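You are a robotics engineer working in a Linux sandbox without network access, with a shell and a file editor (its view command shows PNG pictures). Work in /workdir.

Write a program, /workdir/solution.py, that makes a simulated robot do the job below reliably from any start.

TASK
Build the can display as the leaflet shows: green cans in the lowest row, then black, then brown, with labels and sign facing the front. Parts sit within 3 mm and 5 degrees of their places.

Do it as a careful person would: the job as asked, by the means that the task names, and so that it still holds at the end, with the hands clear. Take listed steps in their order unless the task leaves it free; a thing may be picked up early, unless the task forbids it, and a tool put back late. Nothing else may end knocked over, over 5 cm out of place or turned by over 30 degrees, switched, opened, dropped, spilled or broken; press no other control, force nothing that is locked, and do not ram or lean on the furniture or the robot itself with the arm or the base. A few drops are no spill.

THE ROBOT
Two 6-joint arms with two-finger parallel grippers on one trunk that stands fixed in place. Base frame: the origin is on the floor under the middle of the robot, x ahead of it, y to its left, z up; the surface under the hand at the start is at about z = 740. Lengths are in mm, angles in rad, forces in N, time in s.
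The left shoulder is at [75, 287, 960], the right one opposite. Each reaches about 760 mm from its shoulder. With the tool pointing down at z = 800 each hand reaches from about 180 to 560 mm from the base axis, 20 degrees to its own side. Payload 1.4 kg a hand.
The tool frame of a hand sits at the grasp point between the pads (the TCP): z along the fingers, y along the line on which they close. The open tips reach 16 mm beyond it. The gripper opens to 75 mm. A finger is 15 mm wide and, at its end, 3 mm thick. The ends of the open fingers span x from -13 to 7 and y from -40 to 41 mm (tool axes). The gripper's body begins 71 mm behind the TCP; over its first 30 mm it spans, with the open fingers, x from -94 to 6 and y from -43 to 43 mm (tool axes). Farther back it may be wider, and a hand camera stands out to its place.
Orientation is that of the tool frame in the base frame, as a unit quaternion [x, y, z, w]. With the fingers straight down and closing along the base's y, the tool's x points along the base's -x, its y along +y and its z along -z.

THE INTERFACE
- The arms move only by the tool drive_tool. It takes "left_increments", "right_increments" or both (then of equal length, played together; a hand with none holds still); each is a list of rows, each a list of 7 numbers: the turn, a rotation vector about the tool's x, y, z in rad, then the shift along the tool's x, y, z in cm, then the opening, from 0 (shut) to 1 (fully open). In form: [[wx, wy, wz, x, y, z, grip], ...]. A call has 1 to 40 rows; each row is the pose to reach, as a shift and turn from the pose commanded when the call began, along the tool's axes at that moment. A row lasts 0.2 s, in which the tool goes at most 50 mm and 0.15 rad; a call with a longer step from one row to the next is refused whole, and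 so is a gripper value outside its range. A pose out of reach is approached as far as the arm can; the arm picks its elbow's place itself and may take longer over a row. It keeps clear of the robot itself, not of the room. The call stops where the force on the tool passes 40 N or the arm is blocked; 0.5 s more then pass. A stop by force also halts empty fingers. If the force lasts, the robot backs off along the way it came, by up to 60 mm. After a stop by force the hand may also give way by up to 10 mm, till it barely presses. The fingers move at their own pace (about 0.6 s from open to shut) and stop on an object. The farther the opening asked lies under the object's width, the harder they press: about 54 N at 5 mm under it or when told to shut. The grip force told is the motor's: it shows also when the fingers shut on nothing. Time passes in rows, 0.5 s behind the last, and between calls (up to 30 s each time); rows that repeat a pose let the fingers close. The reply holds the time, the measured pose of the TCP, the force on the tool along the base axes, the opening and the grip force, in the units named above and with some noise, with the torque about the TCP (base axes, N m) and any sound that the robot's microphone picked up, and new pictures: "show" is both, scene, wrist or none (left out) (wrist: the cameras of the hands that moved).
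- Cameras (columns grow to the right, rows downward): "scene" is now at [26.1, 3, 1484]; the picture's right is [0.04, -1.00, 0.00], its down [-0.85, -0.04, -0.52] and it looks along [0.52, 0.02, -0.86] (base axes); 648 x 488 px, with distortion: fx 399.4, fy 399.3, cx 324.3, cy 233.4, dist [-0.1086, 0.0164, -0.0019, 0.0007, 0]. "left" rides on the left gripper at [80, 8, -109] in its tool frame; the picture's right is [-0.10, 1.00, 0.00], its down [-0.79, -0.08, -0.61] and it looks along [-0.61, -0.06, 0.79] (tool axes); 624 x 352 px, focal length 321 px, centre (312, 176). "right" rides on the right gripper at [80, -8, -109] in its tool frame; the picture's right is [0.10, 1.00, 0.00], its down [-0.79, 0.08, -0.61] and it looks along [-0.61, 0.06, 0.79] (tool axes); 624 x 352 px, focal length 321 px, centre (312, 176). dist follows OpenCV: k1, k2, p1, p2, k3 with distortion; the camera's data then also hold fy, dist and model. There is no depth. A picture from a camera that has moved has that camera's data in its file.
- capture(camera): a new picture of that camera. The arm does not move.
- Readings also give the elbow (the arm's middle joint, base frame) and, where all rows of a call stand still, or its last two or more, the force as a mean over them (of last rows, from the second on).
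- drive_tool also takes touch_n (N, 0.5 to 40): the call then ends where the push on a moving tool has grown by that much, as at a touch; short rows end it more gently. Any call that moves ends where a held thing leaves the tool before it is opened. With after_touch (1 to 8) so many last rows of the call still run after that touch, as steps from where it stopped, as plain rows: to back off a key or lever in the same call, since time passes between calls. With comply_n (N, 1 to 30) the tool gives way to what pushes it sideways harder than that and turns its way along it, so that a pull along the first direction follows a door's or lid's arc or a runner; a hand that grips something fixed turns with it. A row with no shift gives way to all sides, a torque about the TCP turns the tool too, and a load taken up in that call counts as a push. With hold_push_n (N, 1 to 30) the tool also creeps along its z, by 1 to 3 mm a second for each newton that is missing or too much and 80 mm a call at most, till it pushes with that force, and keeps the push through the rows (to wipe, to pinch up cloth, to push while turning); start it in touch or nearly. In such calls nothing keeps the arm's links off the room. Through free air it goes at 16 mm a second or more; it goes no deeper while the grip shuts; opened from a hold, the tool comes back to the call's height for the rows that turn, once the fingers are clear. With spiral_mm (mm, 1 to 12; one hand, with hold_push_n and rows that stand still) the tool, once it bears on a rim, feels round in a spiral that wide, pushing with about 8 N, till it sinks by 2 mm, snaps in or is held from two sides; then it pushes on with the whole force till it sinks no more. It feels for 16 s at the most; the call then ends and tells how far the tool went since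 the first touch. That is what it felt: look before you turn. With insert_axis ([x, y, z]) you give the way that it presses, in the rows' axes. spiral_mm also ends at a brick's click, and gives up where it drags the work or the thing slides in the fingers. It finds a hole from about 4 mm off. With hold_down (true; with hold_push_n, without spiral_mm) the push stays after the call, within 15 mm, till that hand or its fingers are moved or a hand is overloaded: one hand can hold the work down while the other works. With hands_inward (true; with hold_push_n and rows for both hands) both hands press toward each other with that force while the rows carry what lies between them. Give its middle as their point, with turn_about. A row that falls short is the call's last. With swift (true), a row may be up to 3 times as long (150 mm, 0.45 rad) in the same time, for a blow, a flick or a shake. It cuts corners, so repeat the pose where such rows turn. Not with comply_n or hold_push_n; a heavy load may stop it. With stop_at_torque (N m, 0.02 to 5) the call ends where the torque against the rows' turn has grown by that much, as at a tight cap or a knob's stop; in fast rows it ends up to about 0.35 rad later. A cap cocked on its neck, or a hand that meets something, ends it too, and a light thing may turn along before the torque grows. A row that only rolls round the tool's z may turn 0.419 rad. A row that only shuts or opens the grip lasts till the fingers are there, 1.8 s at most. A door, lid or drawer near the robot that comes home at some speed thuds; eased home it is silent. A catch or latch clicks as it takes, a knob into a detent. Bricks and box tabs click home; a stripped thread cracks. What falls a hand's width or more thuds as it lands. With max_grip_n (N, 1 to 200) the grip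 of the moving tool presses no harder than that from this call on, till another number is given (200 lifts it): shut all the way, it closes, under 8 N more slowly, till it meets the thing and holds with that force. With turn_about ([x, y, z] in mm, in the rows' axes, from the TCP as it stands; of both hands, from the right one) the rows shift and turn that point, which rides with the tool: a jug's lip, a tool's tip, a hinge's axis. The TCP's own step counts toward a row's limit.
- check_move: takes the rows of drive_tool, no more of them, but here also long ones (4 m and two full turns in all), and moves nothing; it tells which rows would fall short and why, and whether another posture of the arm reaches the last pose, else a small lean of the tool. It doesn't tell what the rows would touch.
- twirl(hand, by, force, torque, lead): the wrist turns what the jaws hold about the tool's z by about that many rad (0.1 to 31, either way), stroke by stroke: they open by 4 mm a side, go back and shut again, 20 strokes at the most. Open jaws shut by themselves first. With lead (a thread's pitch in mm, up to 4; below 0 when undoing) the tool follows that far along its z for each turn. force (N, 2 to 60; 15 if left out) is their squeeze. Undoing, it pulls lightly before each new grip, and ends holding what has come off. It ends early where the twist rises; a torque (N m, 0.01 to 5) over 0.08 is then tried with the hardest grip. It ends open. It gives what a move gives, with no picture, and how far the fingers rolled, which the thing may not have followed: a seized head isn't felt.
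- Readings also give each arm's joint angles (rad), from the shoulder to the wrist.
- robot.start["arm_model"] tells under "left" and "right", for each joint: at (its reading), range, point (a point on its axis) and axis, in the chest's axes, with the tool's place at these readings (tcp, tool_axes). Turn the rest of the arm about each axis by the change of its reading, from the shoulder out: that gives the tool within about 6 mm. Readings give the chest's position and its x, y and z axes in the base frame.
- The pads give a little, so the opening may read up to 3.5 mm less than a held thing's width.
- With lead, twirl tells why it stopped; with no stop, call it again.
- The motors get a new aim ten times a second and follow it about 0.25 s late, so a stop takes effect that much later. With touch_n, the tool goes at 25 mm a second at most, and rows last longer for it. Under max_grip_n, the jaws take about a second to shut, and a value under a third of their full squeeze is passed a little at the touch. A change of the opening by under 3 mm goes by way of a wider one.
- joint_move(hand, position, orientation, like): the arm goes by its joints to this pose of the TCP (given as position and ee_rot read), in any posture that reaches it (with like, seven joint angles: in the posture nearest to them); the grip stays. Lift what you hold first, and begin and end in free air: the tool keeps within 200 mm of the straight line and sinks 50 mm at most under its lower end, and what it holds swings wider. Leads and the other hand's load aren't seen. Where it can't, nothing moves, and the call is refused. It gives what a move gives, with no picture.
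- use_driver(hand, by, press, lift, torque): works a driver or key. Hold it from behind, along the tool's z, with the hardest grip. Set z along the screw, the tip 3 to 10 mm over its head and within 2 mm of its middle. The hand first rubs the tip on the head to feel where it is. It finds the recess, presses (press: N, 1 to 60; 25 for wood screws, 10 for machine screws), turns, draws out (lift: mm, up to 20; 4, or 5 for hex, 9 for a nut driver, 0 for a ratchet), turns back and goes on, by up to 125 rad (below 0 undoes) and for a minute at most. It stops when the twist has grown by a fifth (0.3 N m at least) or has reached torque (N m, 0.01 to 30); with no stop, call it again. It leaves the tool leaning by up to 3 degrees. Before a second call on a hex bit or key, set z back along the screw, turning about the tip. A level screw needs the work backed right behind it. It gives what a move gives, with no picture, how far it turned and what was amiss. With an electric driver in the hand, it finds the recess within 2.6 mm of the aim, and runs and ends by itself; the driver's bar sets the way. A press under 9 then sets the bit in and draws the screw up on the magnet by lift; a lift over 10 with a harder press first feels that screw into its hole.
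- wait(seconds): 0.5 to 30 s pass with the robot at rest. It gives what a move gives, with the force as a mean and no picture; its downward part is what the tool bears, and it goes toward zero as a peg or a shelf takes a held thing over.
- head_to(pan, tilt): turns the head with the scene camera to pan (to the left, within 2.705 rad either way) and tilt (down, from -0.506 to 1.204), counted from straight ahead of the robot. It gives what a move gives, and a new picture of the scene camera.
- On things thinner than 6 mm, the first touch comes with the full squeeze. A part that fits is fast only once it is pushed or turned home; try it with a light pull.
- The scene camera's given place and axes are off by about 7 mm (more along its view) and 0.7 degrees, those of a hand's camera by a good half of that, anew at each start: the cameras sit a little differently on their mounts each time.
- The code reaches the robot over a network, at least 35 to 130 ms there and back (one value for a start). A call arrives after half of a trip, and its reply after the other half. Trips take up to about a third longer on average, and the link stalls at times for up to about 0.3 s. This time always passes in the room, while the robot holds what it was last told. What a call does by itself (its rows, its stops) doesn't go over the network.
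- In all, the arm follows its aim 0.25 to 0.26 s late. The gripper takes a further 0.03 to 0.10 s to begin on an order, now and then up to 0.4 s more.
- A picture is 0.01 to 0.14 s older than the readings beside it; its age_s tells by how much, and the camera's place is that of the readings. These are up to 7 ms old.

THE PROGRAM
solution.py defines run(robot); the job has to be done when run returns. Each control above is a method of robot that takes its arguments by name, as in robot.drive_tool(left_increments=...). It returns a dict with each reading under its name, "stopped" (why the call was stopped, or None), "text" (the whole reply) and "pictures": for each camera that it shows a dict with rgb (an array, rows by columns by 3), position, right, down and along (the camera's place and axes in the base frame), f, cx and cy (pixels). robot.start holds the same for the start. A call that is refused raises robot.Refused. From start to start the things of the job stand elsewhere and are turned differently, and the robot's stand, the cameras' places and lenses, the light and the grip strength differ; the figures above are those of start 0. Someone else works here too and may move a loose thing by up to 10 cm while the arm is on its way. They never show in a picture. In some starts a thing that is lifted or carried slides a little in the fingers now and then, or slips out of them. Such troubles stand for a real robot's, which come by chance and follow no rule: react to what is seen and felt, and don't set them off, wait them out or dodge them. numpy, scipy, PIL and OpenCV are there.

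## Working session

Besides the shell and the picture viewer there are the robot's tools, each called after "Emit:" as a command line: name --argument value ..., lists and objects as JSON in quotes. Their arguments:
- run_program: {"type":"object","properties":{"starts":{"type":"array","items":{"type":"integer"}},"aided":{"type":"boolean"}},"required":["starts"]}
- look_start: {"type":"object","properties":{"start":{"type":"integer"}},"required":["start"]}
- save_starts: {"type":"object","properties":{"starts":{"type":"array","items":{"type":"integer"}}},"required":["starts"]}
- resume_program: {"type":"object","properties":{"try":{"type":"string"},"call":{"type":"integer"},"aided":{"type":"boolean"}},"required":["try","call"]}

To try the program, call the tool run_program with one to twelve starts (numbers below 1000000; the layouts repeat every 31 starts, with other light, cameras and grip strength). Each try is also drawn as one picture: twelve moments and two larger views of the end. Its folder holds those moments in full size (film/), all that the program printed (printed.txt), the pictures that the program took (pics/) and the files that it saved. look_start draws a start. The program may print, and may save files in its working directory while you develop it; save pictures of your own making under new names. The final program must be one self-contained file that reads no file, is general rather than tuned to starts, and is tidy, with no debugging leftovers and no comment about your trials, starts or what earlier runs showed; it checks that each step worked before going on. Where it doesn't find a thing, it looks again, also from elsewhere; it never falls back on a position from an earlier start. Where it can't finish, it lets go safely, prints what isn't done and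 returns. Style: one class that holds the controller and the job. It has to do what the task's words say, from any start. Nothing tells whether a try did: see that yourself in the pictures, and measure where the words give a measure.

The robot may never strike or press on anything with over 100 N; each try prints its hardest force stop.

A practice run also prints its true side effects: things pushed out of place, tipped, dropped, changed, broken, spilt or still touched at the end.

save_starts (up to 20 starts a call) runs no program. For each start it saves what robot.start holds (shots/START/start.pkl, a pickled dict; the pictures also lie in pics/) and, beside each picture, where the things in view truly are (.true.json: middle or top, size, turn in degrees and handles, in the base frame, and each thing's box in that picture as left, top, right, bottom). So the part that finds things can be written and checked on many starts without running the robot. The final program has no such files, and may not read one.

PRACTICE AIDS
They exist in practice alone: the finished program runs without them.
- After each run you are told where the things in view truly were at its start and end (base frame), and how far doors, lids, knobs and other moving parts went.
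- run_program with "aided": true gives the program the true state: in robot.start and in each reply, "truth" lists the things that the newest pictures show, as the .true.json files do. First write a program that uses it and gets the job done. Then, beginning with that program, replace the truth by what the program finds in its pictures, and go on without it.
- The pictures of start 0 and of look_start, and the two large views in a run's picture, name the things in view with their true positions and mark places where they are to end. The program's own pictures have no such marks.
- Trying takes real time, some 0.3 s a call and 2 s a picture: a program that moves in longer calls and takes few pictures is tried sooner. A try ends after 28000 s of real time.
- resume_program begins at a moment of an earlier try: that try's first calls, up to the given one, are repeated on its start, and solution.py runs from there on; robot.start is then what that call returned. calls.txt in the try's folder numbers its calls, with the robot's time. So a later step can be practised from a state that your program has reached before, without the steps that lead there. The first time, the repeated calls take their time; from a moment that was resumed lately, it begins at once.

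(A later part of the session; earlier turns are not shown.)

```bash
cd /workdir; ls; wc -l src/*.py; ls dev; cat dev/s.sh; cat dev/mk.sh; ls -d tries/* 2>/dev/null | tail -8
```

```text
__pycache__
dev
pics
runs
shots
solution.py
src
src_bak1
src_bak2
start0
   109 src/a_geo.py
   114 src/b_arm.py
   198 src/c_shapes.py
   100 src/c_work.py
   235 src/d_vision.py
    89 src/d_words.py
   399 src/e_est.py
   303 src/f_move.py
   167 src/g_plan.py
   501 src/h_job.py
     4 src/z_run.py
  2219 total
a.png
a0.png
a1.png
a1.py
a12.png
a16.png
a17.png
a18.png
a2.py
a3.png
a3.py
a4.py
a5.py
a6.py
a7.png
b.png
ba.py
ba2.py
body.py
c1.py
c2.py
disc.py
dump.py
end.py
fake.py
fing.py
fing2.py
fing3.py
fk.sh
front.npy
fs.sh
gap.py
geo.py
h.py
harness.py
heads.pkl
jj.py
kin.py
lab.py
lab2.py
lab3.py
lab4.py
lab5.py
lab_007_start15.pkl
lab_007_start46.pkl
layouts.pkl
lg.sh
lib0.py
maps.py
mk.sh
mkrooms.py
mo.py
mont.py
r1.py
r2.py
rooms.pkl
s.sh
s1.py
show.py
sub.py
sv.py
t1.py
t2.py
t3.py
t4.py
t5.py
t6.py
t7.py
tab.py
tab2.py
tr.py
vis0.py
wk.sh
s () 
{ 
    sed 's/  */ /g; s/\.0,/,/g; s/\.0\]/]/g' runs/$1/log.txt | awk -v a=$2 -v b=$3 '{n=substr($1,2)+0} n>=a&&n<=b' | cut -c1-${4:-190}
}
#!/bin/bash
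# usage: mk.sh 'python code defining main(b) [and SNAP]'
cd /workdir; { cat src/*.py dev/harness.py; echo "$1"; } > solution.py; python3 -m py_compile solution.py
```

```bash
cd /workdir; cat src/h_job.py src/z_run.py
```

```text
    # ---- finding the parts

    def overview(self):
        """Finds the room and the parts from the head. Tells whether the base and its sides are among them."""
        for hand in self.hands:
            self.park(hand)
        for pan, tilt in ((0.0, 1.02), (-0.35, 1.0), (0.35, 1.0), (0.0, 1.02)):
            self.turn_head(pan, tilt)
            view = self.look(self.head)
            self.discover(view)
            if pan == 0 and len(self.of_kind('base', 'side')) == 3:
                self.map_room(view)
                self.base, = self.of_kind('base')
                for place in self.places:
                    place.parent = self.base
                self.look(self.head)
                return True
        return False

    def survey(self, hand, *kinds):
        """Looks at parts through a hand's camera, which also calibrates the arm. Tells whether all are found."""
        self.forget_strays()
        found = self.known(*kinds)
        points = self.points_of(found) if found else np.array([(450.0, 330 * hand.side, TABLE)])
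        self.park(self.other(hand))
        if len(found) < sum(STOCK[kind] for kind in kinds):
            self.discover(self.peek(hand, points + self.random.normal(0, (90, 90, 0))) or self.look(self.head))
            return False
        self.peek(hand, points, count=2)
        for part in found:
            if part.shape.marks is not None and (hand is self.left or part is not self.base):
                self.find_front(part)
        return True

    def forget_strays(self):
        """Takes cans and shelves for lost once they have twice not been where they should."""
        for part in self.loose('can', 'long row', 'short row'):
            part.lost = part.misses >= 2

    def turn_head(self, pan, tilt):
        self.take_readings(self.robot.head_to(pan=pan, tilt=tilt))
        self.loosen(self.head, spread(1.0, 0.2))

    def map_room(self, view):
        """Notes the table's edges, the wall, the leaflet, the other goods and the panels' rest."""
        room, camera = self.room, self.where(view)
        room.parent, room.pose = Record(parent=None, pose=view.pose, slot=view.slot), inverse(camera)
        room.front, room.left, leaflet = find_room(view, camera)
        goods = min([self.where(can)[Y, 3] for can in self.of_kind('can')], default=-470.0)
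        room.solids = solids_of([((-400, room.left + 10, 0), (1200, 1200, 2000)),
                                 ((150, -1000, 0), (900, goods - 46, TABLE + 28)),
                                 ((150, -1000, 0), (900, goods - 85, TABLE + 110))], shift())
        if leaflet is not None:
            room.solids += solids_of([((0, -LEAFLET_HALF, 0), (160, LEAFLET_HALF, LEAFLET_HEIGHT))], leaflet)
        panels = self.of_kind('side', 'sign')
        middle = min((self.where(side) for side in self.of_kind('side')), key=lambda t: t[Y, 3])
        room.rest = solids_of([((-90, -60, 0), (90, 60, 20))], flat(*middle[:2, 3], yaw_of(middle)))
        for panel in panels:
            panel.home = self.where(panel)
            self.loosen(panel, spread((15, 1, 0), (0, 0, 0.5)))

    def points_of(self, parts):
        return np.vstack([apply(self.where(part), part.shape.hull[::3]) for part in parts])

    def find_front(self, part):
        """Looks at a part from one side and the other till its print has told which way it faces."""
        for attempt in range(6):
            if part.front > SURE_OF_FRONT:
                return
            t = self.where(part) @ spin(Z, np.pi * (attempt % 2))
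            hand = self.hands[(attempt // 2 + int(t[Y, 3] - 200 * t[Y, Y] < 0)) % 2]
            self.park(self.other(hand))
            if part.shape.round:
                self.peek(hand, self.points_of([part]), unit(self.where(part)[:3, 3] - hand.arm.root) * (-1, -1, 0))
            else:
                self.peek(hand, apply(t, part.shape.marks), -t[:3, Y])

    def refind(self, view, part, reach):
        """Looks for a part that is not where it was, within so many mm. Tells whether it was found."""
        near = self.where(part)[:2, 3]
        floor = REST_FLOOR if part.shape.pale else TABLE
        for fit in self.search(view, part.shape, floor, np.maximum(near - reach, (150, -650)), np.minimum(near + reach, (820, 650)), 1, part):
            if fit.share > 0.58:
                if part.shape.round or part.shape.symmetric:
                    period = 1e-6 if part.shape.round else np.pi
                    gap = yaw_of(self.where(part)) - yaw_of(fit.place)
                    turn = spin(Z, gap - wrap(gap, period))
                    fit.place, part.label, part.front = fit.place @ turn, 0 * part.label, 0.3 * part.front * part.shape.symmetric
                self.put(part, None, fit.place, self.standing_doubt(part.shape, 5, 3))
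                part.lost = False
                fit = self.fit_part(view, part)
                if fit and fit.good:
                    self.take_fit(view, part, fit)
                    self.read_print(view, part)
                return True
        return False

    def check_room(self):
        """Looks from the head for loose parts that someone has moved."""
        view = self.look(self.head)
        for number in view.missed:
            if self.parts[number].parent is None:
                self.refind(view, self.parts[number], 130)
        return view

    def locate(self, part):
        """Makes sure where a part is, looking from one place after another and ever farther round."""
        for attempt in range(6):
            if attempt % 3:
                hand = min(self.hands, key=lambda hand: abs(hand.arm.root[Y] - self.where(part)[Y, 3]))
                view = self.peek(hand, self.points_of([part]))
            else:
                for hand in self.hands:
                    self.park(hand)
                view = self.look(self.head)
            if view and (part.number in view.seen or self.refind(view, part, 130 if attempt < 3 else 700)):
                return
        part.lost = True
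        raise RuntimeError(f'a {part.shape.kind} is not to be found')

    # ---- handling one part

    def reach_for(self, hand, part, grasp):
        """Brings the open fingers round a part, guided by the hand's camera, and shuts them on it."""
        grasps, planned = GRASPS[part.shape.kind], self.where(part)
        tool = grasps.tools[grasp]
        self.park(self.other(hand))
        self.set_grip(hand, grasps.openings[grasp])
        self.travel(hand, backed(planned @ tool))
        for far in (HOVER, 24.0) if part.shape.kind == 'base' else (HOVER, HOVER):
            view = self.look(hand)
            if part.number not in view.seen and not self.refind(view, part, 130):
                self.locate(part)
                raise RuntimeError(f'a {part.shape.kind} was not where it had been')
            moved = offset(planned @ tool, self.where(part) @ tool)
            if norm(moved[:3]) > 30 or norm(moved[3:]) > 12 * RAD:
                raise RuntimeError(f'a {part.shape.kind} was not as it had been')
            above = backed(self.where(part) @ tool, far)
            if part.shape.kind != 'base' and norm(offset(self.where(hand), above)[:3]) < 5:
                break
            self.glide(hand, [above])
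            self.line_up(hand, above, shift(), np.array([0.3, 0.8, 0.3, 20, 10, 20]))
        tool = self.where(part) @ tool
        self.glide(hand, [backed(tool, 18)], 12)
        self.glide(hand, [tool], 6, free=False)
        self.drive(hand, [hand.aim] * 3, [0.0] * 3)
        hand.width = hand.opening
        if not -5 < hand.opening - grasps.widths[grasp] < 3.5:
            self.set_grip(hand, grasps.openings[grasp])
            self.glide(hand, [backed(self.where(hand))], 12)
            self.loosen(part, self.standing_doubt(part.shape, 5, 4))
            raise RuntimeError(f'the fingers shut to {hand.width:.0f} mm, not on the {part.shape.kind}')

    def pick(self, hand, part, grasp, lift=LIFT):
        self.reach_for(hand, part, grasp)
        tool, meant = self.relation(part, hand)[0], GRASPS[part.shape.kind].tools[grasp]
        across = unit(tool[:3, Y] * (1, 1, 0)) if part.shape.round else meant[:3, Y]
        centring = (meant - tool)[:3, 3] @ across * EY, np.cross(tool[:3, Y], across) @ tool[:3, :3]
        self.put(part, hand, inverse(tool @ nudge(np.concatenate(centring))), spread(0.6, 0.7))
        hand.held, part.label = part, 0.3 * part.label
        if part.shape.pale and abs(offset(part.home, self.relation(self.room, part)[0])[Y]) < 20:
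            part.home = self.relation(self.room, part)[0]
        self.rise(hand, lift)
        self.watch(hand)

    def rise(self, hand, height):
        """Lifts the hand straight up, and again if what it holds has kept it back."""
        goal = shift(z=height) @ self.where(hand)
        for _ in range(4):
            self.glide(hand, [goal], 6)
            if self.where(hand)[Z, 3] > goal[Z, 3] - 4:
                break

    def check_hold(self, hand):
        if hand.held is not None and hand.opening < hand.width - 3:
            self.attach(hand.held, None)
            hand.held.lost, hand.held = True, None
        if hand.held is None:
            raise RuntimeError(f'a part slipped out of the {hand.name} hand')

    def watch(self, hand, *cameras):
        """Checks that a part is still in the fingers and sees how it sits there, first through these cameras."""
        self.check_hold(hand)
        part = hand.held
        for mm, degrees in ((1.0, 1.2), (7.0, 10.0)):
            slip = adjoint(inverse(part.pose)) * spread((mm, 0.1, mm), (degrees / 10, degrees, degrees / 10))
            self.covariance[np.ix_(part.slot, part.slot)] += slip @ slip.T
            views = [self.look(camera) for camera in (*cameras, hand)]
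            shares = [share for view in views for other, share in view.odd if other is part]
            if part.number not in views[0].missed and any([part.number in view.seen for view in views] + [max(shares, default=0) > 0.7]):
                break

    def let_go(self, hand):
        """Opens the fingers and draws the hand back."""
        part = hand.held
        self.attach(part, None)
        self.loosen(part, spread(2.0, 2.0))
        hand.held = None
        self.set_grip(hand, min(hand.width + (13 if part.shape.round else 22), FULL_OPENING))
        self.glide(hand, [backed(self.where(hand))], 12)

    def set_down(self, hand, spot):
        part = hand.held
        self.travel(hand, shift(z=LIFT) @ spot @ inverse(part.pose))
        self.watch(hand)
        self.glide(hand, [shift(z=z) @ spot @ inverse(part.pose) for z in (6, -2)], 5, free=False)
        self.let_go(hand)
        self.lay_flat(part, 0.3)
        self.look(hand)

    def shunt(self, part, spot):
        """Takes a part to another spot on the table."""
        cost, hand, grasp, _ = self.plan(part, [spot], for_good=False)
        if np.isinf(cost):
            raise RuntimeError(f'a {part.shape.kind} cannot be moved aside')
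        self.pick(hand, part, grasp, 2.0 if part.shape.pale else LIFT)
        if part.shape.pale:
            self.glide(hand, [shift(z=z) @ spot @ inverse(part.pose) for z in (2, -1)], free=False)
            self.let_go(hand)
            self.look(hand)
        else:
            self.set_down(hand, spot)

    def miss(self, part, place):
        """How far a part's underside is beside and above its place (mm), and how far it is turned (degrees)."""
        t = inverse(place.pose) @ self.relation(place.parent, part)[0]
        feet = part.shape.hull[part.shape.hull[:, Z] < 0.5]
        off = apply(t @ spin(Z, -yaw_of(t)) if part.shape.round else t, feet) - feet
        return norm(off[:, :2]).max(), off[:, Z].max(), norm(offset(shift(), t)[3:]) / RAD

    def tools_at(self, hand, place, poses):
        """The poses of the tool that put the held part at these poses, seen from a place."""
        return self.where(place.parent) @ place.pose @ poses @ inverse(hand.held.pose)

    def work_in(self, hand, place, stray):
        """One try at the way into a place, watched by the other hand. Tells whether the part went home."""
        part, way, other = hand.held, WAYS_IN[place.kind], self.other(hand)
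        for _ in range(2):
            self.watch(hand, other)
            toe = part.pose @ shift(*way.toe)
            touch, sink = self.line_up(hand, self.tools_at(hand, place, stray @ way.touch), toe, way.weights, way.hover)
        for phase in way.phases:
            stops = self.joints_for(hand, self.tools_at(hand, place, phase.poses))[0]
            pushes = phase.pushes @ (self.where(place.parent) @ place.pose)[:3, :3].T
            if phase is way.phases[0]:
                stops, pushes = np.vstack([[touch + way.dive * sink] * 2, stops[1:]]), np.vstack([NONE, pushes])
            self.press(hand, stops, pushes, apply(part.pose, way.toe))
            self.loosen(self.base, spread((0.2, 0.2, 0), (0, 0, 0.05)))
            self.watch(hand, other)
            if apply(inverse(place.pose) @ self.relation(place.parent, part)[0], way.toe)[Z] > phase.under:
                return False
        beside, above, _ = self.miss(part, place)
        return beside < 5 and above < way.phases[-1].under

    def insert(self, hand, place):
        """Works the held part into its place, and tries again while it does not go home."""
        over, posted = over_place(place.kind), False
        for attempt in range(TRIES):
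            try:
                if attempt:
                    self.rise(hand, max((self.tools_at(hand, place, over) - self.where(hand))[Z, 3], 0))
                if posted:
                    self.glide(hand, [self.tools_at(hand, place, over)])
                else:
                    self.park(self.other(hand))
                    self.travel(hand, self.tools_at(hand, place, over))
                    self.take_post(self.other(hand), hand.held)
                posted = attempt % 4 < 3
                if self.work_in(hand, place, shift(*self.random.normal(0, min(0.2 * attempt, 1.2), 2))):
                    return
            except RuntimeError as setback:
                print('Setback:', setback)
                posted = False
                self.check_hold(hand)
        raise RuntimeError(f'the {place.name} did not go in')

    # ---- the job

    def drag(self, hand, grasp, way):
        """Slides the pinched base along a way, watching how it turns in the fingers.

        The soft arm is asked for the table's friction and for what it falls behind on top.
        """
        base = self.base
        pinch, poses = self.relation(base, hand)[0], np.array([self.where(base), *way])
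        steps = np.array([(*(b - a)[:2, 3], wrap(yaw_of(b) - yaw_of(a)) * BASE_GYRATION) for a, b in zip(poses, poses[1:])])
        poses, rub = poses[1:], -BASE_DRAG * unit(steps)
        forces = rub * (1, 1, 0)
        moments = rub * EZ * BASE_GYRATION + np.cross((poses - poses @ pinch)[:, :3, 3], forces) * EZ
        slip, behind = shift(), np.zeros(6)
        self.attach(base, hand)
        try:
            for first in [*range(0, len(way), 3), len(way) - 1]:
                rows = slice(first, first + 3)
                path = self.joints_for(hand, poses[rows] @ slip @ pinch)[0]
                self.drive(hand, self.aims_for(hand, path, np.c_[forces, moments][rows]) + behind)
                behind = np.clip(behind + 0.5 * (path[-1] - self.true_joints(hand)), -0.2, 0.2)
                play = adjoint(shift(*pinch[:3, 3])) * spread((0.5, 2, 1), (1, 1, 3))
                self.covariance[np.ix_(base.slot, base.slot)] += play @ play.T
                seen = base.number in self.look(hand).seen
                self.lay_flat(base, 0.7)
                t = self.relation(base, hand)[0] @ inverse(pinch)
                slip = flat(*t[:2, 3], yaw_of(t), 0)
                astray = norm(self.where(base)[:3, 3] - poses[rows][-1, :3, 3])
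                if not seen or astray > 25 or abs(yaw_of(slip)) > 16 * RAD or hand.opening < hand.width - 3:
                    break
        finally:
            self.attach(base, None)
            self.set_grip(hand, GRASPS['base'].openings[grasp])
            self.glide(hand, [shift(z=HOVER) @ self.where(hand)], 12)
            t = self.where(base)
            self.put(base, None, flat(*t[:2, 3], yaw_of(t)), self.standing_doubt(base.shape, 6, 2.5))
        self.look(hand)

    def lay_flat(self, part, within):
        t = self.where(part)
        self.pin(None, part, flat(*t[:2, 3], yaw_of(t)), spread((FREE, FREE, within), (within, within, FREE)))

    def set_base(self):
        """One step towards a base that stands near and faces the robot. Tells whether it does."""
        if self.base.number not in self.check_room().seen:
            self.locate(self.base)
        options = []
        for margin, penalty in ((24, 0), (14, 0.8), (7, 3), (2, 6)):
            ways, end = self.base_ways(margin)
            if end is None:
                raise RuntimeError('there is no room for the base')
            miss = offset(end, self.where(self.base))
            if abs(miss[X]) < 25 and abs(miss[Y]) < 17 and abs(miss[5]) < 3.5 * RAD:
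                return True
            for way in ways:
                grown = self.base.shape.boxes + np.outer((-1, 1), (0.7 * margin,) * 3)
                zone = [solid for t in way[::-1] for solid in solids_of(grown, t)]
                options.append((len(self.in_zone(zone)) + len(way) / 25 + penalty, way, zone))
        for _, way, zone in sorted(options, key=lambda option: option[0]):
            moves = self.plan_clearing(zone + self.solids([self.base]))
            if moves is None:
                continue
            for part, spot in moves:
                self.shunt(part, spot)
            hand, grasp, count = self.plan_stroke(way)
            if count:
                self.reach_for(hand, self.base, grasp)
                self.drag(hand, grasp, way[:count])
                return False
        raise RuntimeError('the base cannot be turned')

    def fill(self, place):
        """One step towards a filled place. Tells whether it is filled."""
        self.check_room()
        for part in self.of_kind(place.kind):
            if part.lost:
                self.locate(part)
        parts = [part for part in self.loose(place.kind) if place.colour is None or self.colour_of(part) == place.colour]
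        if not parts:
            raise RuntimeError(f'no part is left for the {place.name}')
        goal = self.where(self.base) @ place.pose
        goals = [goal, goal @ spin(Z, np.pi)] if place.kind.endswith('row') else [goal]
        parts.sort(key=lambda part: norm(self.where(part)[:3, 3] - goal[:3, 3]))
        if place.kind == 'side' or norm(self.where(parts[0])[:3, 3] - goal[:3, 3]) < 35:
            parts = parts[:1]
        for part in parts if place.colour else ():
            self.find_front(part)
        plans = [(*self.plan(part, goals, for_good=True), part) for part in parts]
        cost, hand, grasp, end, part = min(plans, key=lambda plan: plan[0])
        if cost > GOOD_PLAN:
            spots = [(*self.find_spot(other, self.display_zone(), goals), other) for other in parts]
            detour, spot, other = min(spots, key=lambda entry: entry[0])
            if detour < 2 * cost - GOOD_PLAN:
                self.shunt(other, spot)
                return False
        if np.isinf(cost):
            self.make_way(parts)
            return False
        self.pick(hand, part, grasp)
        self.turn_belief(part, yaw_of(inverse(end) @ goal))
        self.insert(hand, place)
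        self.let_go(hand)
        return self.accept(part, place, hand)

    def display_zone(self):
        return solids_of([((-160, -200, 0), (160, 140, 200))], self.where(self.base))

    def make_way(self, parts):
        """Moves aside what keeps the hand from one of these parts."""
        for part in parts:
            zone = self.zone_for(part)
            for other in self.in_zone(zone) if zone else ():
                spot = None if other is part else self.find_spot(other, zone + self.display_zone())[1]
                if spot is not None:
                    return self.shunt(other, spot)
        raise RuntimeError(f'no {parts[0].shape.kind} is within reach')

    def accept(self, part, place, hand):
        """Takes a part to be in its place if the cameras show that it is."""
        seen = self.look(self.other(hand)).seen + self.look(hand).seen
        for attempt in range(3):
            if attempt:
                self.loosen(part, spread(1.5, 2.0) * attempt)
                view = self.peek(hand, self.points_of([part]))
                seen = view.seen if view else []
            if part.number in seen and self.sits(part, place):
                place.part, part.place = part, place
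                self.attach(part, self.base)
                play = spread((0.6, 0.6, 0.4), (0.4, 0.4, FREE if part.shape.round else 0.3))
                self.pin(self.base, part, place.pose, play)
                return True
        return False

    def sits(self, part, place):
        beside, above, turn = self.miss(part, place)
        return beside < 3.5 and above < 2.5 and turn < 3.2 and (place.colour is None or self.colour_of(part) == place.colour)

    def inspect(self):
        """Looks the display over and gives up the places whose part is not right. Tells whether all are."""
        doubted = self.places
        for hand in (*self.hands, *self.hands):
            for place in doubted:
                self.loosen(place.part, spread(1.0, 1.0))
            self.park(self.other(hand))
            points = self.points_of([place.part for place in doubted])
            views = [self.peek(hand, points, -self.where(self.base)[:3, Y]) for _ in range(2)]
            seen = [number for view in views if view for number in view.seen]
            doubted = [place for place in doubted if place.part.number not in seen or not self.sits(place.part, place)]
            if not doubted:
                return True
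        for place in doubted:
            part, place.part = place.part, None
            self.attach(part, None)
            self.loosen(part, spread(4.0, 4.0))
            part.place = None
        return False

    def free_hands(self):
        """Sets down what a hand still holds, where it can be taken again."""
        for hand in self.hands:
            part = hand.held
            if part is None:
                continue
            self.watch(hand)
            self.rise(hand, LIFT)
            if part.shape.pale:
                self.insert(hand, Record(name='panel', kind='side', parent=self.room, pose=part.home))
                self.let_go(hand)
                continue
            self.park(self.other(hand))
            spots = self.free_spots(part, self.display_zone())
            spots = spots[self.joints_for(hand, spots @ inverse(part.pose))[1] > 0.1][:300]
            if not len(spots):
                raise RuntimeError(f'there is no room to set a {part.shape.kind} down')
            above = self.joints_for(hand, shift(z=LIFT) @ spots @ inverse(part.pose))[0]
            self.set_down(hand, spots[self.clearance(hand, above, self.obstacles()).argmax()])

    def stand_down(self, hand):
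        """Lowers what a hand holds till it rests on something, lets go and takes the hand out of the way."""
        if hand.held is not None:
            hull = apply(self.where(hand.held), hand.held.shape.hull) - np.arange(400)[:, None, None] * EZ
            gaps = np.minimum(distances(hull, self.obstacles()), hull[..., Z] - TABLE).min(axis=1)
            self.glide(hand, [shift(z=-np.argmax(gaps < 0)) @ self.where(hand)], 5, free=False)
            self.let_go(hand)
        self.park(hand)
        return True

    def persist(self, step, *arguments):
        """Repeats a step of the job till it tells that it is done."""
        self.setbacks, self.shyness = 0, 0.0
        for _ in range(ATTEMPTS):
            try:
                if step != self.stand_down:
                    self.free_hands()
                if step(*arguments):
                    return
            except (RuntimeError, self.robot.Refused) as setback:
                print('Setback:', setback)
                self.setbacks += 1
        raise TimeoutError

    def explore(self):
        self.persist(self.overview)
        for hand, *kinds in ((self.right, 'base'), (self.right, 'side', 'sign'), (self.right, 'can'),
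                             (self.left, 'long row', 'short row'), (self.left, 'base')):
            self.persist(self.survey, hand, *kinds)

    def complete(self):
        """Fills the empty places in the leaflet's order. Tells whether the display is right then."""
        for place in self.places:
            if place.part is None:
                self.persist(self.fill, place)
        return self.inspect()

    def build(self):
        with suppress(TimeoutError):
            self.explore()
            self.persist(self.set_base)
            self.persist(self.complete)
        for hand in sorted(self.hands, key=lambda hand: hand.held is None):
            with suppress(TimeoutError):
                self.persist(self.stand_down, hand)
        missing = [place.name for place in self.places if place.part is None]
        print('Not done: ' + ', '.join(missing) if missing else 'The display is built.')


def run(robot):
    DisplayBuilder(robot).build()
```

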